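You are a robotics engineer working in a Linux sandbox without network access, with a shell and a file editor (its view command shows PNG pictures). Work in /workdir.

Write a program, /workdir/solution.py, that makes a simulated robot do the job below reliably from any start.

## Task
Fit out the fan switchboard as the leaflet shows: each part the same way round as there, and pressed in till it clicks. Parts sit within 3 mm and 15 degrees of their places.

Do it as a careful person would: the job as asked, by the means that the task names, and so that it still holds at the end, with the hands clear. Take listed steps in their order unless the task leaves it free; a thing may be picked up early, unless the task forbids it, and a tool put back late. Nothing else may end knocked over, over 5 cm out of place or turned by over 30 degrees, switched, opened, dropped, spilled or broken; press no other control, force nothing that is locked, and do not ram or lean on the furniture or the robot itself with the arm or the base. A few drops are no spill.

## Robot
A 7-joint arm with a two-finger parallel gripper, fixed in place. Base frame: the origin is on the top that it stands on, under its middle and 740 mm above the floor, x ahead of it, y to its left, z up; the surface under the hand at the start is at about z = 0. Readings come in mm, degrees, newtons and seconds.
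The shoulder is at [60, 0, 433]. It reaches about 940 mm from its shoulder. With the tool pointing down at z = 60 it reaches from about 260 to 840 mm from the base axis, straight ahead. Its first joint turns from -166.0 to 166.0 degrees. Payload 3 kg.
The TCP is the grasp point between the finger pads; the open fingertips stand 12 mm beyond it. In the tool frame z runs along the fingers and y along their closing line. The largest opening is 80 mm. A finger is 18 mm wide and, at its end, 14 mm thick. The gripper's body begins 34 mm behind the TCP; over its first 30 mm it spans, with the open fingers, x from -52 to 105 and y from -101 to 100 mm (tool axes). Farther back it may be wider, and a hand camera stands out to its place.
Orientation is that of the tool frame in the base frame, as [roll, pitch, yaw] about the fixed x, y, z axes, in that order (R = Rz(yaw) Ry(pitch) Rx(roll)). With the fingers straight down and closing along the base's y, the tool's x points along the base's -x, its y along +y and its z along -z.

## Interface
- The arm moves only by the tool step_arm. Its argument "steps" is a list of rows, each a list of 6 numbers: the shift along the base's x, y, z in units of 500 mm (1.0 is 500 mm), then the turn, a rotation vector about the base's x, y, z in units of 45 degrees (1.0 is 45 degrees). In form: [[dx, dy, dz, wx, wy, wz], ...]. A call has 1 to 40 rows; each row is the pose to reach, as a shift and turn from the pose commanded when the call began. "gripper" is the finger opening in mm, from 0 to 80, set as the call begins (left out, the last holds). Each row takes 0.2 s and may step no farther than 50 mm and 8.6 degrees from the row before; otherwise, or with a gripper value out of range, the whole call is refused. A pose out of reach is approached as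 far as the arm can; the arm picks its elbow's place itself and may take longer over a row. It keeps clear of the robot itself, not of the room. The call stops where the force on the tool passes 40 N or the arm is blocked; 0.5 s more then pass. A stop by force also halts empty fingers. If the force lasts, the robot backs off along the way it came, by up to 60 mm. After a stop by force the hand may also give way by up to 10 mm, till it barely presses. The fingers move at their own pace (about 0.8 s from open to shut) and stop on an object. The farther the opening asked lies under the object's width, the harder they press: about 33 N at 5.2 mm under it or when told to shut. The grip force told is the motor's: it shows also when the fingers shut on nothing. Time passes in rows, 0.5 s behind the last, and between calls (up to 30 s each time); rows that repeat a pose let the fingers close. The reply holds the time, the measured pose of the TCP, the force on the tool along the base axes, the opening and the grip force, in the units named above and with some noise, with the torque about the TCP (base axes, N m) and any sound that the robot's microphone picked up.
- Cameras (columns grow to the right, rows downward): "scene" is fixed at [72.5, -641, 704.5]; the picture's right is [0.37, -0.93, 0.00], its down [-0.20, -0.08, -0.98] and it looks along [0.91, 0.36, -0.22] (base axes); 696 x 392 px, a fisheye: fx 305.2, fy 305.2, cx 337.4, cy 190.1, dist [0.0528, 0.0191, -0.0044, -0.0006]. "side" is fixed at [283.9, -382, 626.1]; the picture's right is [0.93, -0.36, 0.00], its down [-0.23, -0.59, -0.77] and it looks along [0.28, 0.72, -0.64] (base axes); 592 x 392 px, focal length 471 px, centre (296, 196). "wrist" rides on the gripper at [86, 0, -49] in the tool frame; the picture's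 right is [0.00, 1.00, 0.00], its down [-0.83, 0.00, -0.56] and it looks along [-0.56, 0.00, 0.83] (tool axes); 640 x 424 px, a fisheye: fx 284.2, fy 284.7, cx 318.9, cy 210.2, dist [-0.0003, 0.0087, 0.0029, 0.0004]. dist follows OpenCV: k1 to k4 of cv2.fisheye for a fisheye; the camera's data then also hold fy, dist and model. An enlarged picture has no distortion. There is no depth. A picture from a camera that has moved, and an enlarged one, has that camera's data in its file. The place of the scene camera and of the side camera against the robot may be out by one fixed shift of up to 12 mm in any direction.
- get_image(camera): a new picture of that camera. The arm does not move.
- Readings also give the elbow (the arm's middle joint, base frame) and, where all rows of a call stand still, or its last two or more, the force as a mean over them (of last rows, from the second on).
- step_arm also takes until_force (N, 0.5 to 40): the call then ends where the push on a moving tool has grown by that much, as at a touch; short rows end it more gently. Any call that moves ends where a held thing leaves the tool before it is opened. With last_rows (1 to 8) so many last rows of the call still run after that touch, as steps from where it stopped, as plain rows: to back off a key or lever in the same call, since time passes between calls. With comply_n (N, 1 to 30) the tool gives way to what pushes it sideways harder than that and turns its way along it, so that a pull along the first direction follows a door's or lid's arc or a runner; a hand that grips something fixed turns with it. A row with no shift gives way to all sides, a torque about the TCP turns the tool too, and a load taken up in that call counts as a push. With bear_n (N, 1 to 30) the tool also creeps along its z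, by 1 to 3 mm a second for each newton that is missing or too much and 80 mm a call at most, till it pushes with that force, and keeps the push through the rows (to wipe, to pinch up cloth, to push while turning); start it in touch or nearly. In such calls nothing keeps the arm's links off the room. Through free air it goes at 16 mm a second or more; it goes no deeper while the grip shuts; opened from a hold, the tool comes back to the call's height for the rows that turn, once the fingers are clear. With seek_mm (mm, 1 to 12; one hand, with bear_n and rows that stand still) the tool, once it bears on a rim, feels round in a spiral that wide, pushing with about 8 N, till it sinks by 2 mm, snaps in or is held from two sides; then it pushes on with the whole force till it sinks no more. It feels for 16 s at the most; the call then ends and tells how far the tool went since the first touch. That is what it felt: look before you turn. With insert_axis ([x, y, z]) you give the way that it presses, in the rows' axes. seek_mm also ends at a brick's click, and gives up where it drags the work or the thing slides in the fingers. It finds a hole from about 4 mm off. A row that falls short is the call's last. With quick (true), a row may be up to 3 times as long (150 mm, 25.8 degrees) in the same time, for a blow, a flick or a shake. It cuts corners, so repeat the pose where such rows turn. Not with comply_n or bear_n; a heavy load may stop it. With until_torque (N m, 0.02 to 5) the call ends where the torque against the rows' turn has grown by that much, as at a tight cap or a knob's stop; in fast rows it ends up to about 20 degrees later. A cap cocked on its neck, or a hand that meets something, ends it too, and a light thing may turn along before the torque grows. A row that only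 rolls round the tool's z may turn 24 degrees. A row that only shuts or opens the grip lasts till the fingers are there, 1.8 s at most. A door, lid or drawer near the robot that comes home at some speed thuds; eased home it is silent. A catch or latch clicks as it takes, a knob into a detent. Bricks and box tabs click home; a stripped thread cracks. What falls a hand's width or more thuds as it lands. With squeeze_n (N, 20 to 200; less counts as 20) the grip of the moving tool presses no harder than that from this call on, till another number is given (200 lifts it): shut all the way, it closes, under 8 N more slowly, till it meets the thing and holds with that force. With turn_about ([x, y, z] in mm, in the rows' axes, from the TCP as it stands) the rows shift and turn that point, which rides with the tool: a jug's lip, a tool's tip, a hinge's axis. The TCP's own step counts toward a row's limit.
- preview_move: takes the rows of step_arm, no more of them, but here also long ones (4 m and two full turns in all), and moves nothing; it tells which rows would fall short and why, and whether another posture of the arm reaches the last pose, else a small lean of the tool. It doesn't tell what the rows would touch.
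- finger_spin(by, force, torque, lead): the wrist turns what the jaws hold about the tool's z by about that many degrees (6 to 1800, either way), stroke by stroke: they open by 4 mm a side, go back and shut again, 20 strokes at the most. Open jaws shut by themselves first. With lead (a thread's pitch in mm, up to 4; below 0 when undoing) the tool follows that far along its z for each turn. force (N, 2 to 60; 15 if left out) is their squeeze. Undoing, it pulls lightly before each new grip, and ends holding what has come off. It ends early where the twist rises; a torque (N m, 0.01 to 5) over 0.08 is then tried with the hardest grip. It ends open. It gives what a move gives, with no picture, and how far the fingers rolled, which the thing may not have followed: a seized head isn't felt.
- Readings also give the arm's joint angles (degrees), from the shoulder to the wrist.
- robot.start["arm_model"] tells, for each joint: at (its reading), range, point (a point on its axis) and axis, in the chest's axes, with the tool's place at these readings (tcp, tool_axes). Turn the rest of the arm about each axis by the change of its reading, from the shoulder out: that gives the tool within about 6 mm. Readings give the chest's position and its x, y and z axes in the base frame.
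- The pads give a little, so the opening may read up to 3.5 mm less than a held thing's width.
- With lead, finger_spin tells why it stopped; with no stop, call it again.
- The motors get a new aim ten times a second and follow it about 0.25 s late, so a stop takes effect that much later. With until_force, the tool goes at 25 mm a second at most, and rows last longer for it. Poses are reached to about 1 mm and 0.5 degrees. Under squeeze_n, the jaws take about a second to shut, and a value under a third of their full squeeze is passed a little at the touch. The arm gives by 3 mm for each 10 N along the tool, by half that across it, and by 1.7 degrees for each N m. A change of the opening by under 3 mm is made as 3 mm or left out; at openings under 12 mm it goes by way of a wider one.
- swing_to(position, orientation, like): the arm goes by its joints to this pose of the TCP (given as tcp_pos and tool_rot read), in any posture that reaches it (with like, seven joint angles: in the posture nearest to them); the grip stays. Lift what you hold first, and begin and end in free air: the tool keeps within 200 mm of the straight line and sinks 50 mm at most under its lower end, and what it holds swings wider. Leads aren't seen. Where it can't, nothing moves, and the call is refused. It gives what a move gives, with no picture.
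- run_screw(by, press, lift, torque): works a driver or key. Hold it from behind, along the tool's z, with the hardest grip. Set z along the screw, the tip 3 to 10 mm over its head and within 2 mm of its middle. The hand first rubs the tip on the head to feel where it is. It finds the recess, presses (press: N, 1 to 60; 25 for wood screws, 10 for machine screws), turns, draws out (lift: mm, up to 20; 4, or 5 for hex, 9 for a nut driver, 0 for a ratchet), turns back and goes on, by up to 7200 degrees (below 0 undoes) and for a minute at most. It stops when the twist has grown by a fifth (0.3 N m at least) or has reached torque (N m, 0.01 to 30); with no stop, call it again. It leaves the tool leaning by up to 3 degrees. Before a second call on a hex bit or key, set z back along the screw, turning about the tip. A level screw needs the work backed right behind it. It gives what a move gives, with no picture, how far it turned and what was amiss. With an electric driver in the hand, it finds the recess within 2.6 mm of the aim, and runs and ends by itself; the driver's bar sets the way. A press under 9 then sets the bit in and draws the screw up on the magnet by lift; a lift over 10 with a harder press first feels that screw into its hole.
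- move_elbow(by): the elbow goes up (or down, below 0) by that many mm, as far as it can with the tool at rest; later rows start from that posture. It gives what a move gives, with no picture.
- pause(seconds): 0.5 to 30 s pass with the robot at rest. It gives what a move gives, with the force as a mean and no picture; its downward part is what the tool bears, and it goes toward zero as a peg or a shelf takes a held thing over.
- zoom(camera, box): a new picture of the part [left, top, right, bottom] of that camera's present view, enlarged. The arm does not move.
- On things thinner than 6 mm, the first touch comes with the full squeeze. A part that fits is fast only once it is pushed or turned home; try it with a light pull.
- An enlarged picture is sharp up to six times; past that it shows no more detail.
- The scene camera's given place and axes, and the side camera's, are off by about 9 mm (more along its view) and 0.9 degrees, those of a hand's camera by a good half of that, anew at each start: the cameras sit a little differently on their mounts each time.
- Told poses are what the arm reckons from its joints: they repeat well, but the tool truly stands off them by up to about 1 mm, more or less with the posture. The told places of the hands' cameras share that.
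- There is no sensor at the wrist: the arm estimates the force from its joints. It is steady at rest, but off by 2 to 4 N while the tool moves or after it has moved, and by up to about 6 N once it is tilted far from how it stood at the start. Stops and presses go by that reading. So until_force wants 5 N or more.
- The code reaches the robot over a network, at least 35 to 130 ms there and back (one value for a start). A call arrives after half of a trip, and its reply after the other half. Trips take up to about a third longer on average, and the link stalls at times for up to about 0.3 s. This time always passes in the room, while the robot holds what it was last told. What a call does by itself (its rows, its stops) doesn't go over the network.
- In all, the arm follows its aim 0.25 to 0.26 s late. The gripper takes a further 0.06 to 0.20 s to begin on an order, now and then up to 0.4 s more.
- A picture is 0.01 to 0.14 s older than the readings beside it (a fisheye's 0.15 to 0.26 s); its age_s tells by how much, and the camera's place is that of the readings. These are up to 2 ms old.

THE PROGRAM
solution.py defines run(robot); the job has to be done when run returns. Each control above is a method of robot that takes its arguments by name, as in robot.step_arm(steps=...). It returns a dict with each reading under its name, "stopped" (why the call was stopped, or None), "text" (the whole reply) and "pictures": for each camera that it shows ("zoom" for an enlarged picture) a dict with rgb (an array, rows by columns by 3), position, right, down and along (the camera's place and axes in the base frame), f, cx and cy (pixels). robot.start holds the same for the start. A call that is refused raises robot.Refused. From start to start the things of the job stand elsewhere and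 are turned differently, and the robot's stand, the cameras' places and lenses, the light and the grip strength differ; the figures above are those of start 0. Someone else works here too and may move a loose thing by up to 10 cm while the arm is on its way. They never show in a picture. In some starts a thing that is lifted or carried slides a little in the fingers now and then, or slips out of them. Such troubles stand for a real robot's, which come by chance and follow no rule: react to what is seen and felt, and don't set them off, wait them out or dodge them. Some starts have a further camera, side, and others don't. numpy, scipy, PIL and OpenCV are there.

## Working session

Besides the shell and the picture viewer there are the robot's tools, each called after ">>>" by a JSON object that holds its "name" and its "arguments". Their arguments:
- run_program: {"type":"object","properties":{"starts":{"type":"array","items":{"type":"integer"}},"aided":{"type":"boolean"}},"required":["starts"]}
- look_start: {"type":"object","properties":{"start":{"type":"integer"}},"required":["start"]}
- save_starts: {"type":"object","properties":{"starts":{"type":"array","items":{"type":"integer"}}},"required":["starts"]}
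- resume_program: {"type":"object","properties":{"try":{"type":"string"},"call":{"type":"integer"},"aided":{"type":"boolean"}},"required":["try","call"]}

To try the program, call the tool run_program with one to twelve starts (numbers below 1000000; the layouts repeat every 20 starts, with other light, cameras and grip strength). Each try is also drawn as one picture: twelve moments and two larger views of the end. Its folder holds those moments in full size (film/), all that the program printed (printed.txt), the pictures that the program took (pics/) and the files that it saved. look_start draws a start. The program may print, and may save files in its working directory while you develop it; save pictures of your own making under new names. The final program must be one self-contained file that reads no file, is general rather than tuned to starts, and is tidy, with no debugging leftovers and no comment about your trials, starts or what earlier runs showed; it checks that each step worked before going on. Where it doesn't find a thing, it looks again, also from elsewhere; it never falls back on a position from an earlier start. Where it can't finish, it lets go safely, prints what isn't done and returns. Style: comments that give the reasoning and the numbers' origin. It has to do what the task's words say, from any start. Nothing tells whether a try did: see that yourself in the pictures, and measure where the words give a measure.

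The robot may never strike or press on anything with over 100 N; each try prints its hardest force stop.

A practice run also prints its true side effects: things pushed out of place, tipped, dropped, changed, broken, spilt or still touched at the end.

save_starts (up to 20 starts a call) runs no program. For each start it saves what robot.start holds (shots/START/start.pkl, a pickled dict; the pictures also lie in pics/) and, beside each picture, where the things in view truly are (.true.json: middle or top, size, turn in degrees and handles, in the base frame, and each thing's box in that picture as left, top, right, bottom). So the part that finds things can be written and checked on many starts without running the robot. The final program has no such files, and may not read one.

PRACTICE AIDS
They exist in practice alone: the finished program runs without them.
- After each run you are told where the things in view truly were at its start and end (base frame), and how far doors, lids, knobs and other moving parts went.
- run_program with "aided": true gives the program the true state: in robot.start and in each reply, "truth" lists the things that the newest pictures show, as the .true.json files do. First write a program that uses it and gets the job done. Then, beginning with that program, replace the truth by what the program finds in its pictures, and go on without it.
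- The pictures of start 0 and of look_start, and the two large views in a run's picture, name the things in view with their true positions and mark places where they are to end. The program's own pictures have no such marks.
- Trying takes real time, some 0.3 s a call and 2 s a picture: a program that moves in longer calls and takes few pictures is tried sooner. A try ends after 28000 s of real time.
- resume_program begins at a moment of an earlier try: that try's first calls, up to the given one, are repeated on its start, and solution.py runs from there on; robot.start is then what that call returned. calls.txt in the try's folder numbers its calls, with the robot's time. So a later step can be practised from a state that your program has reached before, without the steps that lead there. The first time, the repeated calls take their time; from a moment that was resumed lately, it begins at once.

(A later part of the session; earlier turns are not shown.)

```bash
cd /workdir; cat src/s4_arm.py src/s5_bench.py
```

```text
# ---------------------------------------------------------------- the arm
# Link lengths and joint ranges are those of robot.start["arm_model"], the ranges less 2 degrees.

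SHOULDER = np.array([60.0, 0, 433])
UPPER_ARM, FOREARM, ELBOW_JOG, WRIST_JOG, HAND_LENGTH = 316, 384, 82.5, 88, 207
JOINT_RANGES = np.array([(-164, 164), (-99, 99), (-164, 164), (6, 174), (-164, 164), (-33, 179), (-209, 119)])
STRAIGHT_DOWN = pose(turn=180 * Y)
GIVE = 0.3  # mm for each newton along the tool
TOUCH = 8   # the force reading is off by up to 6 N, so only this much is surely a touch


def polar(tool):
    """A tool pose as the arm sees it: bearing, reach, height, lean (two numbers) and roll.

    Roll is 0 with the camera toward the robot and runs with the last joint, so it is cut where
    that joint's range has its gap. Blending these numbers never winds the wrist into its stop.
    """
    offset = tool[:3, 3] - SHOULDER
    axes = pose(turn=-bearing(offset) * Z) @ tool
    lean = tipping(-Z, axes[:3, 2])
    x = (pose(turn=-lean) @ axes)[:3, 0]
    roll = wrap(np.degrees(np.arctan2(x[1], -x[0])) + 45) - 45
    return np.array([bearing(offset), norm(offset[:2]), tool[2, 3], lean[0], lean[1], roll])


def from_polar(numbers):
    around, reach, height, lean_x, lean_y, roll = numbers
    return (pose((*SHOULDER[:2], 0), around * Z) @ pose((reach, 0, height), (lean_x, lean_y, 0))
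            @ STRAIGHT_DOWN @ pose(turn=roll * Z))


def swung(v, axis, angle):
    cos, sin = np.cos(angle)[..., None], np.sin(angle)[..., None]
    return v * cos + np.cross(axis, v) * sin + axis * dot(axis, v)[..., None] * (1 - cos)


def angle_about(a, b, axis):
    return np.arctan2(dot(np.cross(a, b), axis), dot(a, b))


def postures(tools):
    """For each tool pose the easiest joint angles, their strain (inf: out of reach) and points in the links.

    With the last joint set, the other six follow in closed form. Strain grows as the elbow leaves
    the upright plane, the forearm twists or a joint nears its stop; the robot's own choice of
    posture follows the unstrained ones.
    """
    rolls = np.array([polar(tool)[5] for tool in tools])
    q7 = np.radians(rolls[:, None] + np.repeat(np.arange(-90, 91, 2.5), 2))
    branch = np.resize([1, -1], q7.shape[1])
    x, y, z, tcp = (tools[:, None, :3, k] for k in range(4))
    jog = y * np.sin(q7)[..., None] - x * np.cos(q7)[..., None]
    wrist = tcp - HAND_LENGTH * z - WRIST_JOG * jog
    span, line = norm(wrist - SHOULDER), unit(wrist - SHOULDER)
    upper, fore = np.hypot(UPPER_ARM, ELBOW_JOG), np.hypot(FOREARM, ELBOW_JOG)
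    upper_skew, fore_skew = np.arctan2(ELBOW_JOG, UPPER_ARM), np.arctan2(ELBOW_JOG, FOREARM)
    with np.errstate(invalid='ignore', divide='ignore'):
        q4 = np.arccos((span ** 2 - upper ** 2 - fore ** 2) / (2 * upper * fore)) + upper_skew + fore_skew
        splay = np.arccos((span ** 2 + fore ** 2 - upper ** 2) / (2 * span * fore)) + fore_skew
        ahead, aside = dot(z, line), dot(jog, line)
        q6 = np.arctan2(aside, ahead) + branch * np.arccos(np.cos(splay) / np.hypot(ahead, aside))
        q6 = (q6 + np.pi / 2) % (2 * np.pi) - np.pi / 2
        fore_axis = z * np.cos(q6)[..., None] + jog * np.sin(q6)[..., None]
        elbow_axis = unit(np.cross(line, fore_axis))
        upper_axis = swung(fore_axis, elbow_axis, -q4)
        sign = np.sign(dot(np.cross(Z, upper_axis), elbow_axis))
        q1 = np.arctan2(sign * upper_axis[..., 1], sign * upper_axis[..., 0])
        q2 = sign * np.arccos(upper_axis[..., 2].clip(-1, 1))
        q3 = angle_about(heading(np.degrees(q1) + 90), elbow_axis, upper_axis)
        q5 = angle_about(elbow_axis, np.cross(jog, z), fore_axis)
        joints = np.degrees(np.stack([q1, q2, q3, q4, q5, q6, q7], -1))
        margin = np.minimum(joints - JOINT_RANGES[:, 0], JOINT_RANGES[:, 1] - joints)
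        strain = (joints[..., 2] / 40) ** 2 + (joints[..., 4] / 70) ** 2 + ((15 - margin).clip(0) ** 2).sum(-1) / 100
        strain = np.where((margin.min(-1) > 0) & (strain < 6), strain, np.inf)
    best = np.arange(len(tools)), strain.argmin(1)
    wrist, jog, fore_axis = wrist[best], jog[best], np.nan_to_num(fore_axis[best])
    links = [wrist + WRIST_JOG * jog] + [wrist - way * fore_axis for way in (0, 90, 180, 270, 360)]
    return joints[best], strain[best], np.stack(links, 1)


def between(start, goal, step, turn=7.0):
    """Poses on the straight way to the goal, at most `step` mm and `turn` degrees apart."""
    shift, rotation = difference(start, goal)
    count = int(max(norm(shift) / step, norm(rotation) / turn)) + 1
    return [frame(start[:3, 3] + shift * s, pose(turn=rotation * s)[:3, :3] @ start[:3, :3])
            for s in np.arange(1, count + 1) / count]


class Arm:
    """The robot's controls, in terms of poses."""

    def __init__(self, robot):
        self.robot, self.reading = robot, robot.start
        self.lens = robot.start['pictures']['wrist']
        self.camera = inverse(self.tool) @ camera_pose(self.lens)
        self.mount = np.eye(4)

    @property
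    def tool(self):
        axes = Rotation.from_euler('xyz', self.reading['tool_rot'], degrees=True).as_matrix()
        return frame(self.reading['tcp_pos'], axes)

    @property
    def opening(self):
        return self.reading['width']

    def rows(self, poses):
        tool, rows, last = self.tool, [], np.zeros(3)
        for T in poses:
            shift, turn = difference(tool, T)
            # Past half a turn the rotation vector must grow on rather than flip.
            last = min(turn, turn - 360 * unit(turn), key=lambda option: norm(option - last))
            rows.append(np.r_[shift / 500, last / 45].round(6).tolist())
        return rows

    def step(self, poses, **options):
        self.reading = self.robot.step_arm(steps=self.rows(poses), **options)
        return self.reading['stopped']

    def wait(self, rows=2, **options):
        return self.step([self.tool] * rows, **options)

    def move(self, waypoints, step=35, **options):
        """Go through the waypoints and come to rest, so that a picture may follow."""
        poses = [self.tool]
        for waypoint in waypoints:
            poses += between(poses[-1], waypoint, step)
        poses = poses[1:] + poses[-1:]
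        while poses:
            # A call takes 40 rows, and its rotation vectors must stay well under half a turn.
            count = 1 + len(list(itertools.takewhile(lambda T: norm(difference(self.tool, T)[1]) < 110, poses[:39])))
            stopped = self.step(poses[:count], **options)
            if stopped:
                raise Setback(f'the arm was stopped: {stopped}')
            poses = poses[count:]
        shift, turn = difference(self.tool, waypoints[-1])
        if norm(shift) > 15 or norm(turn) > 4:
            raise Setback('the arm fell short of its goal')

    def feel(self, goal):
        """Creep straight to the goal, but stop at a touch and ease off. Gives the way that was left."""
        if not self.step([*between(self.tool, goal, 5), goal], until_force=TOUCH):
            return 0.0
        left = norm(difference(self.tool, goal)[0])
        self.ease()
        return left

    def ease(self):
        """Rise by as much as the arm has given way, so that it no longer presses down."""
        self.step([raised(self.tool, GIVE * max(0, self.reading['wrist_force'][2]))] * 2)

    def unwind(self):
        """As the wrist rolls, the elbow drifts aside; swing it back to the posture that the plans assume."""
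        drift = abs(postures(self.tool[None])[0][0] - self.reading['joint angles']).max()
        if not drift > 20:
            return
        # By the arm's model the tool sags by up to drift^2 / 85 mm on the way.
        above = raised(self.tool, min(drift ** 2 / 85, 60))
        joints, strain, _ = postures(above[None])
        if strain[0] < 1.5:
            self.step(between(self.tool, above, 35))
            with contextlib.suppress(self.robot.Refused):
                self.reading = self.robot.swing_to(
                    position=self.reading['tcp_pos'], orientation=self.reading['tool_rot'], like=joints[0].tolist())

    def follow(self, route, goal, then, **options):
        """Follow a route and sink to the goal, leg by leg, as long as the robot expects to get there and on through `then`."""
        legs = np.array_split(route, 1 + int(abs(polar(route[-1]) - polar(route[0]))[[0, 3, 4, 5]].sum() / 150))
        for leg in legs:
            if not self.reaches([*leg, goal, *then] if leg is legs[-1] else leg):
                return False
            # The repeated pose lets the lagging arm reach the corner instead of cutting it.
            self.move([leg[0], *leg], **options)
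            self.unwind()
        self.move([goal])
        return True

    def reaches(self, waypoints):
        """Whether the robot itself expects to follow these waypoints from where it stands."""
        spaced = waypoints[::-1][::len(waypoints) // 40 + 1][::-1]
        try:
            return 'fall short' not in self.robot.preview_move(steps=self.rows(spaced))['text']
        except self.robot.Refused:
            return False

    def look(self, spot=None, radius=None):
        """The wrist camera's whole picture, or an enlarged one of what lies within `radius` of the spot."""
        if spot is None:
            picture = self.robot.get_image(camera='wrist')['pictures']['wrist']
        else:
            local = apply(inverse(self.tool @ self.mount @ self.camera), spot)
            size = np.array(self.lens['rgb'].shape[1::-1])
            half = int(np.clip(self.lens['f'] * radius / norm(local), 40, 190))
            middle = pixels(self.lens, local).clip(half, size - half).astype(int)
            box = [*(middle - half).tolist(), *(middle + half).tolist()]
            picture = self.robot.zoom(camera='wrist', box=box)['pictures']['zoom']
        # The camera's told place stands a millimetre or two off the tool's; all is measured from the tool.
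        return View({**picture, 'position': apply(self.tool, self.camera[:3, 3])}, self.tool, self.opening, self.mount)


# ---------------------------------------------------------------- the bench

def skin(solids, spacing):
    """Points that cover the solids' surfaces, corners included."""
    points = []
    for face in (face for solid in solids for face in solid.faces):
        for a, b in zip(face[1:], face[2:]):
            count = int(2 * max(norm(a - face[0]), norm(b - face[0])) / spacing) + 1
            shares = np.array([(i, j) for i in range(count + 1) for j in range(count + 1 - i)]) / count
            points.append(face[0] + shares @ np.array([a - face[0], b - face[0]]))
    points = np.vstack(points)
    thinned = np.unique(np.floor(points / spacing), axis=0, return_index=True)[1]
    return np.vstack([points[thinned]] + [solid.corners for solid in solids])


FINGER_SKIN = skin(hand_solids(0)[1:2], 6)
BODY_SKIN = np.vstack([skin(HAND_BODY[:3], 10), skin(HAND_BODY[3:], 25)])
LINK_SKIN = 65 * unit([p for p in itertools.product((-1, 0, 1), (-1, 0, 1), (-1, 0)) if any(p)])

MAP_CELL, MAP_COUNT = 2, 1100
MAP_GRID = level_grid(np.zeros(3), MAP_COUNT, MAP_CELL).astype(np.float32)


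def cells(points):
    index = (points[..., :2] / MAP_CELL + MAP_COUNT // 2 + 0.5).astype(int).clip(0, MAP_COUNT - 1)
    return index[..., 1], index[..., 0]


def stamp(relief, points):
    """Raise the relief under the points' hull to their top."""
    rows, columns = cells(points)
    window = relief[rows.min():rows.max() + 1, columns.min():columns.max() + 1]
    hull = cv2.convexHull(np.c_[columns - columns.min(), rows - rows.min()].astype(np.int32))
    np.maximum(window, cv2.fillConvexPoly(np.zeros_like(window), hull, float(points[:, 2].max())), out=window)


def widened(relief, margin):
    size = 2 * round(margin / MAP_CELL) + 1
    return cv2.dilate(relief, cv2.getStructuringElement(cv2.MORPH_ELLIPSE, (size, size)))


def headroom(relief, points):
    return (points[..., 2] - relief[cells(points)]).min(-1)


def hand_room(relief, tools, openings):
    """The least height of the hand over the relief at each pose, less a margin of 3 for its body."""
    finger = FINGER_SKIN + np.reshape(openings, (-1, 1, 1)) / 2 * Y
    fingers = np.concatenate([finger, finger * (1, -1, 1)], 1)
    return np.minimum(headroom(relief, apply(tools, fingers)), headroom(relief, apply(tools, BODY_SKIN)) - 3)


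def arm_strain(relief, tools):
    """The strain of each pose; inf where it is out of reach or a link would touch something."""
    _, strain, links = postures(tools)
    room = headroom(relief, (links[:, :, None] + LINK_SKIN).reshape(len(tools), -1, 3))
    return np.where(room > 10, strain, np.inf)


class Piece:
    """One part, and where it was last seen or put."""

    def __init__(self, kind, T):
        self.kind, self.pose = kind, T
        self.shifts = 0  # how often it was moved only to get a better hold of it
        self.failed = []  # tool poses at which taking it went wrong
        self.confirmed_at = None

    @property
    def corners(self):
        return apply(self.pose, self.kind.corners)

    @property
    def middle(self):
        return apply(self.pose, self.kind.middle)

    @property
    def upright(self):
        return self.pose[2, 2] > 0.97


class Bench:
    """What is known of the table and of the things on it."""

    def __init__(self):
        self.board = self.leaflet = None
        self.loose, self.fitted = [], {}
        self.bare = np.zeros((MAP_COUNT, MAP_COUNT), bool)
        self.clutter = np.zeros_like(self.bare)
        # Till the leaflet is found, anything may be as tall as that.
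        self.fixed = np.full(self.bare.shape, LEAFLET_HEIGHT, np.float32)

    def furnish(self, board, leaflet):
        self.board, self.leaflet = board, leaflet
        x, y, _ = np.moveaxis((MAP_GRID - leaflet[:3, 3]) @ leaflet[:3, :3], -1, 0)
        # The margins cover the error of the leaflet's measured pose.
        wedge = ((y + 6) * LEAFLET_SLOPE).clip(0, LEAFLET_HEIGHT + 5) * (abs(x) < LEAFLET_WIDTH / 2 + 12)
        # Beyond the job's share of the bench stand the walls, behind and to the left,
        # and to the right another job with a leaflet of its own.
        x, y, _ = np.moveaxis((MAP_GRID - board[:3, 3]) @ board[:3, :3], -1, 0)
        walls = 2000 * ((y > 390) | (x < -590))
        neighbour = np.maximum(120 * (x > 560), (LEAFLET_SLOPE * (y - 160)).clip(0, LEAFLET_HEIGHT) * (x > 470))
        self.fixed = np.maximum.reduce([wedge, walls, neighbour]).astype(np.float32)
        for solid, T in self.furniture():
            if solid is not LEAFLET:
                stamp(self.fixed, apply(T, solid.corners))

    def furniture(self):
        return ([(solid, self.board) for solid in (BOX, *CLEATS)] + [(LEAFLET, self.leaflet)]
                + [(solid, np.eye(4)) for solid in STAND])

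    def pieces(self, without=None):
        return [piece for piece in (*self.loose, *self.fitted.values()) if piece is not without]

    def wanted(self):
        return dict.fromkeys(kind for step, (kind, _, _) in enumerate(STEPS) if step not in self.fitted)

    def blockers(self, near, without=None):
        """The other parts that may hide something near this spot, each solid with its pose."""
        return [(solid, piece.pose) for piece in self.pieces(without) if norm(piece.middle - near) < 130
                for solid in piece.kind.solids]

    def relief(self, without=None):
        """A map of heights. Things that are not recognised count as 50 mm tall."""
        relief = np.maximum(self.fixed, 50 * self.clutter, dtype=np.float32)
        for piece in self.pieces(without):
            for solid in piece.kind.solids:
                stamp(relief, apply(piece.pose, solid.corners))
        return relief

    def floor(self, spot):
        """The point under this spot on which a part would rest: on the board, or else on the table."""
        x, y, _ = apply(inverse(self.board), spot)
        return np.array([spot[0], spot[1], BOARD_TOP if abs(x) < 110 and abs(y) < 80 else 0.0])

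    def scan(self, view, spot):
        """Bring the loose parts, the bare table and the clutter round the spot up to date."""
        furniture = self.furniture()
        for piece in list(self.loose):
            blockers = furniture + self.blockers(piece.middle, piece)
            if view.sees(piece.corners, blockers).mean() > 0.9 and piece.middle[2] < BOARD_TOP:
                if Patch(view, piece.middle, 1.25, blockers).backdrop_shares(piece.kind.solids, piece.pose)[0] > 0.5:
                    self.loose.remove(piece)

        grid = level_grid(spot * (1, 1, 0) + 8 * Z, 240, MAP_CELL)
        known = [(solid, piece.pose) for piece in self.pieces() for solid in piece.kind.solids[:2]]
        seen = view.sees(grid, furniture + known, 4)
        table = seen & (misfit(view.shades(grid), 'table') < 0.5)
        odd = ndimage.binary_opening(seen & ~table, np.ones((4, 4)))
        x, y, _ = np.moveaxis(apply(inverse(self.board), grid), -1, 0)
        todo = odd & (x > -560) & (x < 480) & (y > -365) & (y < 360)
        while todo.any():
            thickness = ndimage.distance_transform_edt(np.pad(todo, 1))[1:-1, 1:-1] * MAP_CELL
            if thickness.max() < 6:
                break
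            seed = grid[np.unravel_index(thickness.argmax(), thickness.shape)] * (1, 1, 0)
            found = locate(view, self.wanted(), seed, 22, furniture + self.blockers(seed))
            if found:
                self.loose.append(Piece(*found))
                todo &= view.sees(grid, [(solid, found[1]) for solid in found[0].solids[:2]], 5)
            todo &= norm((grid - seed)[..., :2]) > (6 if found else thickness.max() + 12)

        self.bare[cells(grid[table])], self.clutter[cells(grid[table])] = True, False
        self.bare[cells(grid[odd])], self.clutter[cells(grid[odd])] = False, True
        # What the pictures showed of a known part is no clutter, and the table goes on under it.
        for piece in self.loose:
            around = level_grid(piece.middle, 60, MAP_CELL)
            around = around[norm(around - piece.middle) < piece.kind.radius + 22]
            self.bare[cells(around)], self.clutter[cells(around)] = True, False

    def free_spots(self, piece, count=10):
        """Places on the table to put the piece down for a while, with a cost for each: roomy, near, easy to reach."""
        free = ndimage.binary_closing(self.bare[::4, ::4], iterations=2) & (widened(self.relief(piece), 4)[::4, ::4] == 0)
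        room, points = ndimage.distance_transform_edt(free) * 4 * MAP_CELL, MAP_GRID[::4, ::4].astype(float)
        reach = norm((points - SHOULDER)[..., :2])
        cost = (((110 - room).clip(0) / 40) ** 2 + ((abs(reach - 510) - 60).clip(0) / 90) ** 2
                + norm(points - piece.middle) / 400 + norm(points - self.board[:3, 3]) / 600)
        cost[room < piece.kind.radius + 25] = np.inf
        spots = []
        while len(spots) < count and np.isfinite(cost.min()):
            best = np.unravel_index(cost.argmin(), cost.shape)
            spots.append((points[best], cost[best]))
            cost[norm(points - points[best]) < 60] = np.inf
        return spots


def routes(relief, start, goal, opening, load=None):
    """The two best free ways from start to a point above the goal: straight up, then across.

    `relief` is already widened by the margin to keep. `load` holds points of a carried part in the
    tool's frame. Low ways are best, since a part that slips then does not fall far.
    """
    a, b = polar(start), polar(goal)
    travel = abs(b - a) * (np.radians(max(a[1], b[1])), 1, 1, 0, 0, 0)
    count = int(max(norm(travel) / 30, (abs(b - a)[[0, 3, 4, 5]].sum()) / 8)) + 1
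    shares = np.linspace(0, 1, count + 1)
    found = []
    for lift, bulge in itertools.product((0, 15, 30, 50, 80, 120, 170, 230, 300), (0, 90, -90)):
        cost = lift / 60 + abs(bulge) / 200
        if len(found) > 1 and cost > found[1][0]:
            continue
        numbers = a + (b - a) * shares[:, None]
        numbers[:, 1] += bulge * np.sin(np.pi * shares)
        numbers[:, 2] = np.maximum(numbers[:, 2], min(a[2], b[2]) + lift)
        tools = np.array([from_polar(row) for row in numbers])
        room = hand_room(relief, tools, opening).min()
        if load is not None:
            room = min(room, headroom(relief, apply(tools, load)).min())
        if room > 12:
            cost += arm_strain(relief, tools).max()
            if np.isfinite(cost):
                found = sorted([*found, (cost, tools)], key=lambda entry: entry[0])
    return [tools for _, tools in found[:2]]
```

```bash
cd /workdir; cat src/s6_plan.py; cat dev_tail.py
```

```text
# ---------------------------------------------------------------- planning a hold

PLAY, TIGHT_PLAY = 14, 8  # how much wider than the part the fingers open
TIP_CLEARANCE = 2         # of the fingertips over the table or the board
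HOVER = 45                # height over a hold from which the camera checks the part
FINGER_CORNERS = hand_solids(0)[0].corners * (1, 0, 1)


class Hold:
    """A way to take a piece: the tool's pose, the width between the pads, and how awkward it is."""

    def __init__(self, piece, tool, width, cost):
        self.tool, self.width, self.cost = tool, width, cost
        self.opening = min(width + PLAY, FULL_OPENING)
        self.held = inverse(tool) @ piece.pose  # the part in the tool's frame


class Move:
    """Taking a piece with a hold and bringing it to `goal`: its seat, or a spot on the table."""

    def __init__(self, purpose, hold, goal, cost):
        self.purpose, self.hold, self.goal, self.cost = purpose, hold, goal, cost


def hold_on(piece, closing, tilt, next_floor=None):
    """Close along this level direction, leaning by `tilt` about it, on the part's outermost points.

    The hand is drawn back till its fingertips clear the table, and also `next_floor`: the plane
    (downward normal, height), in the part's frame, on which the part is to be put.
    """
    corners, line = piece.corners, heading(closing)
    along = corners @ line
    middle = (corners[along > along.max() - 1.5].mean(0) + corners[along < along.min() + 1.5].mean(0)) / 2
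    middle += line * ((along.max() + along.min()) / 2 - middle @ line)
    tool = pose(middle, (closing - 90) * Z) @ STRAIGHT_DOWN @ pose(turn=tilt * Y) @ pose(-PAD_MIDDLE * Z)
    floors = [(Z, corners[:, 2].min())]
    if next_floor:
        up = piece.pose[:3, :3] @ -next_floor[0]
        floors.append((up, up @ piece.pose[:3, 3] + next_floor[1]))
    for up, level in floors:
        tool = pose(up * max(0, level + TIP_CLEARANCE - (apply(tool, FINGER_CORNERS) @ up).min())) @ tool
    return tool, np.ptp(along)


class Planner:
    """Chooses the next move for one piece among the things as they stand now."""

    def __init__(self, bench, piece):
        self.bench, self.piece = bench, piece
        relief = bench.relief(piece)
        self.near, self.wide = widened(relief, 2), widened(relief, 8)
        self.spots = bench.free_spots(piece)

    def rate(self, tools, openings):
        """The cost of standing at each pose: inf where the hand does not fit or reach, more where it is tight."""
        cost = np.full(len(tools), np.inf)
        fits = hand_room(self.near, tools, openings) > 1
        if fits.any():
            tight = hand_room(self.wide, tools[fits], np.broadcast_to(openings, len(tools))[fits]) < 1
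            cost[fits] = arm_strain(self.near, tools[fits]) + tight
        return cost

    def holds(self, piece, closings, tilts, next_floor=None):
        """The feasible holds, the best first. `closings` pairs each closing direction with a cost."""
        holds = [Hold(piece, *hold_on(piece, closing, tilt, next_floor), cost + (tilt / 60) ** 2)
                 for closing, cost in closings for tilt in tilts]
        holds = [hold for hold in holds if hold.width + TIGHT_PLAY < FULL_OPENING]
        if not holds:
            return []
        tools = np.array([hold.tool for hold in holds])
        roomy = self.rate(tools, [hold.opening for hold in holds])
        narrow = self.rate(tools, [hold.width + TIGHT_PLAY for hold in holds]) + 1.5
        for hold, with_play, without in zip(holds, roomy, narrow):
            if without < with_play:
                hold.opening = hold.width + TIGHT_PLAY
            hold.cost += min(with_play, without)
            hold.cost += 2 * sum(norm(shift) < 15 and norm(turn) < 14
                                 for shift, turn in (difference(tool, hold.tool) for tool in piece.failed))
        return sorted((hold for hold in holds if np.isfinite(hold.cost)), key=lambda hold: hold.cost)

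    def best_goals(self, purpose, hold, goals, costs):
        """Moves that bring the hold to each goal that the hand can get at, the best first."""
        costs = hold.cost + costs + self.rate(np.array(goals) @ inverse(hold.held), hold.width + TIGHT_PLAY + 2)
        return [Move(purpose, hold, goals[k], costs[k]) for k in np.argsort(costs) if np.isfinite(costs[k])]

    def table_goals(self, down, step=30):
        goals = [(self.piece.kind.resting(down, spot, bearing(spot - SHOULDER) + yaw), cost)
                 for spot, cost in self.spots for yaw in range(0, 360, step)]
        return [goal for goal, _ in goals], np.array([cost for _, cost in goals])

    def fittings(self, piece, seat):
        """From above onto an upright part, and straight down into the seat."""
        if not piece.upright:
            return []
        kind, ahead = piece.kind, bearing(piece.pose[:3, 1])
        closings = ([(ahead + turn, 0) for turn in range(0, 360, 30)] if kind.round else
                    [(ahead, 0), (ahead + 180, 0), (ahead + 90, 2), (ahead - 90, 2)])
        goals = [seat @ pose(turn=turn * Z) for turn in ([0] if kind.marks else kind.turns[::10 if kind.round else 1])]
        # The camera sees the seat best, and the wrist is easiest, with little roll.
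        return [move for hold in self.holds(piece, closings, [0], (-Z, kind.skirt))
                for move in self.best_goals('fit', hold, goals, np.array(
                    [abs(polar(goal @ inverse(hold.held))[5]) / 300 for goal in goals]))[:1]]

    def turning_holds(self, piece):
        """Holds that can tip the part a quarter turn toward upright, each with the way it then rests.

        The hand leans one way to take the part and the other way to put it down. It can lean about
        50 degrees with the camera on top and 35 with the camera below, just enough for that.
        """
        kind, axes = piece.kind, piece.pose[:3, :3]
        if piece.upright:
            return []
        down = -axes[2]
        if down[2] < 0.5:
            rests = [-Z]
        elif kind.round:
            rests = [heading(way) for way in (0, 90, 180, 270)]
        else:
            rests = [kind.downs[1], kind.downs[1] * (-1, 1, 1)]
        found = []
        for rest in rests:
            hinge = bearing(axes @ np.cross(down, rest))
            tilts = [tilt for tilt in np.arange(-55, 56, 2.5) if abs(tilt) > norm(tipping(down, rest)) - 65]
            for hold in self.holds(piece, [(hinge, 0), (hinge + 180, 0)], tilts, (rest, -(kind.corners @ rest).max())):
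                options = []
                # Let go with a slight lean, the part drops onto its foot by itself: it topples only past 20 degrees.
                for lean in (0, 4, 8):
                    released = pose(turn=lean * unit(tipping(rest, down)))[:3, :3] @ rest
                    tool = kind.resting(released, np.zeros(3), 0) @ inverse(hold.held)
                    spare = min(apply(T, BODY_SKIN)[:, 2].min() for T in (tool, hold.tool))
                    if spare > 4.5 and apply(tool, FINGER_CORNERS)[:, 2].min() > 1:
                        cost = lean / 6 + (12 - spare).clip(0) / 5 + (norm(tipping(tool[:3, 2], -Z)) / 60) ** 2
                        options.append((cost, lean, released))
                if options:
                    cost, _, released = min(options)
                    hold.cost += cost
                    found.append((hold, released))
        return sorted(found, key=lambda entry: entry[0].cost)

    def turnings(self):
        return [move for hold, down in self.turning_holds(self.piece)[:8] if self.spots
                for move in self.best_goals('turn', hold, *self.table_goals(down))[:2]]

    def shifts(self, seat):
        """Carry the part, lying as it does, to a spot where the next move is easy.

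        Any hold will do, even a slanting one across its corners where the arm barely reaches.
        """
        piece = self.piece
        level = [(bearing(piece.pose[:3, k]), cost) for k, cost in enumerate((0.3, 0, 1.2)) if abs(piece.pose[2, k]) < 0.3]
        square = [(way + half, cost) for way, cost in level for half in HALF_TURNS]
        if piece.kind.round and abs(piece.pose[2, 2]) > 0.9:
            square = [(way, 0) for way in range(0, 360, 20)]
        slanting = [(way + off, cost + 1.5 + abs(off) / 15) for way, cost in square[:4]
                    for off in (-45, -30, -20, -10, 10, 20, 30)]
        holds = self.holds(piece, square, range(-50, 51, 5))
        if not holds or holds[0].cost > 2.5:
            holds = sorted(holds + self.holds(piece, slanting, range(-45, 46, 3)), key=lambda hold: hold.cost)
        if not holds or not self.spots:
            return []
        goals, costs = self.table_goals(-piece.pose[2, :3])
        moves = sorted((move for hold in holds[:4] for move in self.best_goals('shift', hold, goals, costs)[:10]),
                       key=lambda move: move.cost)
        outlook = {}
        for move in moves:
            if id(move.goal) not in outlook:
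                there = Piece(piece.kind, move.goal)
                following = (self.fittings(there, seat) if there.upright else [hold for hold, _ in self.turning_holds(there)])
                outlook[id(move.goal)] = min([option.cost for option in following] + [6])
            move.cost += 1.5 + 2 * piece.shifts + outlook[id(move.goal)]
        return moves

    def moves(self, seat):
        """All moves that bring the piece nearer to its seat, the best first."""
        moves = self.fittings(self.piece, seat) + self.turnings()
        if min([move.cost for move in moves] + [np.inf]) > (2.5 if self.piece.upright else 5):
            moves += self.shifts(seat)
        return sorted(moves, key=lambda move: move.cost)




# ---- development only: record all calls for replay, trace, checkpoint
import pickle as _pickle, time as _time, traceback as _tb, zlib as _zlib, os as _os, sys as _sys
_run = run
np.set_printoptions(suppress=True, precision=1, linewidth=200)
_logf = None
def _log(*a):
    if _logf: print(*a, file=_logf, flush=True)
_print = print
def print(*a, **k):
    _print(*a, **k)
    if 'file' not in k: _log('PRINT', *a)


class _Recorder:
    def __init__(self, robot):
        self.r, self.Refused, self.start = robot, robot.Refused, robot.start
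        self.f = open('calls.pkl', 'wb'); self.n = 0
        self.dump('start', {}, robot.start)

    def dump(self, name, kw, reply):
        if isinstance(reply, dict):
            reply = dict(reply)
            reply['pictures'] = {k: dict(p, rgb=cv2.imencode('.png', p['rgb'])[1]) for k, p in (reply.get('pictures') or {}).items() if k in ('wrist', 'zoom')}
        _pickle.dump((name, kw, reply), self.f); self.f.flush()

    def __getattr__(self, name):
        def call(**kw):
            self.n += 1
            try:
                reply = getattr(self.r, name)(**kw)
            except self.Refused as e:
                self.dump(name, kw, str(e)); _log('      REFUSED', self.n, name, e); raise
            self.dump(name, kw, reply)
            if name == 'preview_move' and 'fall short' in reply['text']:
                _log('      PREVIEW', self.n, reply['text'][reply['text'].find('('):][:160].replace('\n', ' '))
            if name == 'swing_to': _log('      swing', self.n)
            if reply.get('stopped') or 'heard' in reply['text'] or 'bear_n' in kw:
                _log('      call', self.n, 't', reply.get('clock'), {k: v for k, v in kw.items() if k != 'steps'}, reply.get('tcp_pos'), 'F', reply.get('wrist_force'), 'w', reply.get('width'),
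                      '|'.join(l[:90] for l in reply['text'].split('\n') if l.startswith(('heard', 'stopped', 'the tool'))))
            return reply
        return call


_R = None
def _pp(T): return f'{T[:3, 3]} up{T[2, 2]:.2f} y{bearing(T[:3, 1]):.0f}'
def _dd(a, b):
    D = inverse(a) @ b
    return f'{D[:3, 3]} {turn_of(D)}'
def _wrap(cls, name, before=None, after=None):
    if not hasattr(cls, name): return
    f = getattr(cls, name)
    def g(self, *a, **k):
        s = before(self, *a, **k) if before else None
        try: r = f(self, *a, **k)
        except Setback as e:
            if not getattr(e, 'logged', 0): _log('   SETBACK', _R.n, 'in', name, e); e.logged = 1
            raise
        if after: after(self, r, s, *a, **k)
        return r
    setattr(cls, name, g)
_sup = []
_fe = fit_edges
def fit_edges(*a, **k):
    r = _fe(*a, **k); _sup.append(round(float(r[1]), 2)); del _sup[:-5]; return r
def _state(j):
    b = j.bench
    P = lambda p: (KINDS.index(p.kind), {k: v for k, v in p.__dict__.items() if k not in ('kind', 'confirmed_at')})
    return dict(mount=j.arm.mount, camera=j.arm.camera, board=b.board, leaflet=b.leaflet, bare=b.bare, clutter=b.clutter, loose=[P(p) for p in b.loose], fitted={s: P(p) for s, p in b.fitted.items()})
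def _restore(j, S):
    def P(e):
        p = Piece(KINDS[e[0]], None); p.__dict__.update(e[1]); return p
    b = j.bench; j.arm.mount = S['mount']; j.arm.camera = S['camera']; b.furnish(S['board'], S['leaflet']); b.bare, b.clutter = S['bare'], S['clutter']
    b.loose = [P(e) for e in S['loose']]; b.fitted = {s: P(e) for s, e in S['fitted'].items()}
def _adv(j, piece, step):
    if _logf: open(f'ck_{_R.n:04d}.z', 'wb').write(_zlib.compress(_pickle.dumps(_state(j)), 1))
    _log(f'== {_R.n} t{j.arm.reading["clock"]:.0f} step {step} {piece.kind.name} {_pp(piece.pose)}')
_wrap(Job, 'advance', _adv)
_wrap(Job, 'survey', None, lambda j, r, s: _log('survey', _R.n, _pp(j.bench.board), 'mount', _dd(np.eye(4), j.arm.mount), len(j.bench.loose), 'parts', 'leaflet', _pp(j.bench.leaflet @ pose((0, 96.5, 0)))))
_wrap(Job, 'scan', lambda j, *a: list(j.bench.loose), lambda j, r, s, spot, *a: _log('   scan', _R.n, spot[:2].round(), '+', [f'{p.kind.name} {p.middle.round()} up{p.pose[2,2]:.1f}' for p in j.bench.loose if p not in s], '-', [p.kind.name for p in s if p not in j.bench.loose]))
_wrap(Job, 'confirm', lambda j, p: p.pose, lambda j, r, s, p: _log('   confirm', _R.n, _dd(s, p.pose), _sup[-3:]))
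_wrap(Job, 'take', None, lambda j, r, s, p, h: _log('   take', _R.n, polar(h.tool).round(), f'w {h.width:.1f} reads {j.arm.opening} cost {h.cost:.1f}'))
_wrap(Job, 'put_down', None, lambda j, r, s, *a: _log('   put', _R.n, polar(j.arm.tool).round()))
_wrap(Job, 'seat_in', None, lambda j, r, s, v, seat, *a: _log('      seat', _dd(seat, r), _sup[-1:]))
_wrap(Job, 'line_up', lambda j, *a: j.arm.tool @ j.load[1].held, lambda j, r, s, *a: _log('   line_up', _R.n, 'in hand', _dd(s, j.arm.tool @ j.load[1].held), _sup[-3:-1], 'home', _dd(j.arm.tool, r)))
_wrap(Job, 'press_in', None, lambda j, r, s, home, *a: _log('   press', _R.n, r, _dd(home, j.arm.tool), 'F', j.arm.reading['wrist_force']))
_wrap(Job, 'verify', None, lambda j, r, s, *a: _log('   verify', _R.n, r, _sup[-1:]))
for _n in ('approach', 'carry', 'fit', 'recover', 'release', 'travel'): _wrap(Job, _n)


def run(robot):
    global _R, _logf
    t = _time.process_time(); _logf = open('log.txt', 'w')
    if 'wrist' not in (robot.start.get('pictures') or {}):
        robot.start['pictures'] = robot.get_image(camera='wrist')['pictures']
        S = _pickle.loads(_zlib.decompress(open(open('/workdir/resume.txt').read().strip(), 'rb').read()))
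        Job.survey = lambda j: _restore(j, S)
        robot.start['pictures']['wrist']['position'] = apply(frame(robot.start['tcp_pos'], Rotation.from_euler('xyz', robot.start['tool_rot'], degrees=True).as_matrix()), S['camera'][:3, 3])
    _R = _Recorder(robot)
    try:
        _run(_R)
    except Exception:
        _log(_tb.format_exc()); _print(_tb.format_exc()[-300:])
    print('calls', _R.n, 'cpu', round(_time.process_time() - t))
```

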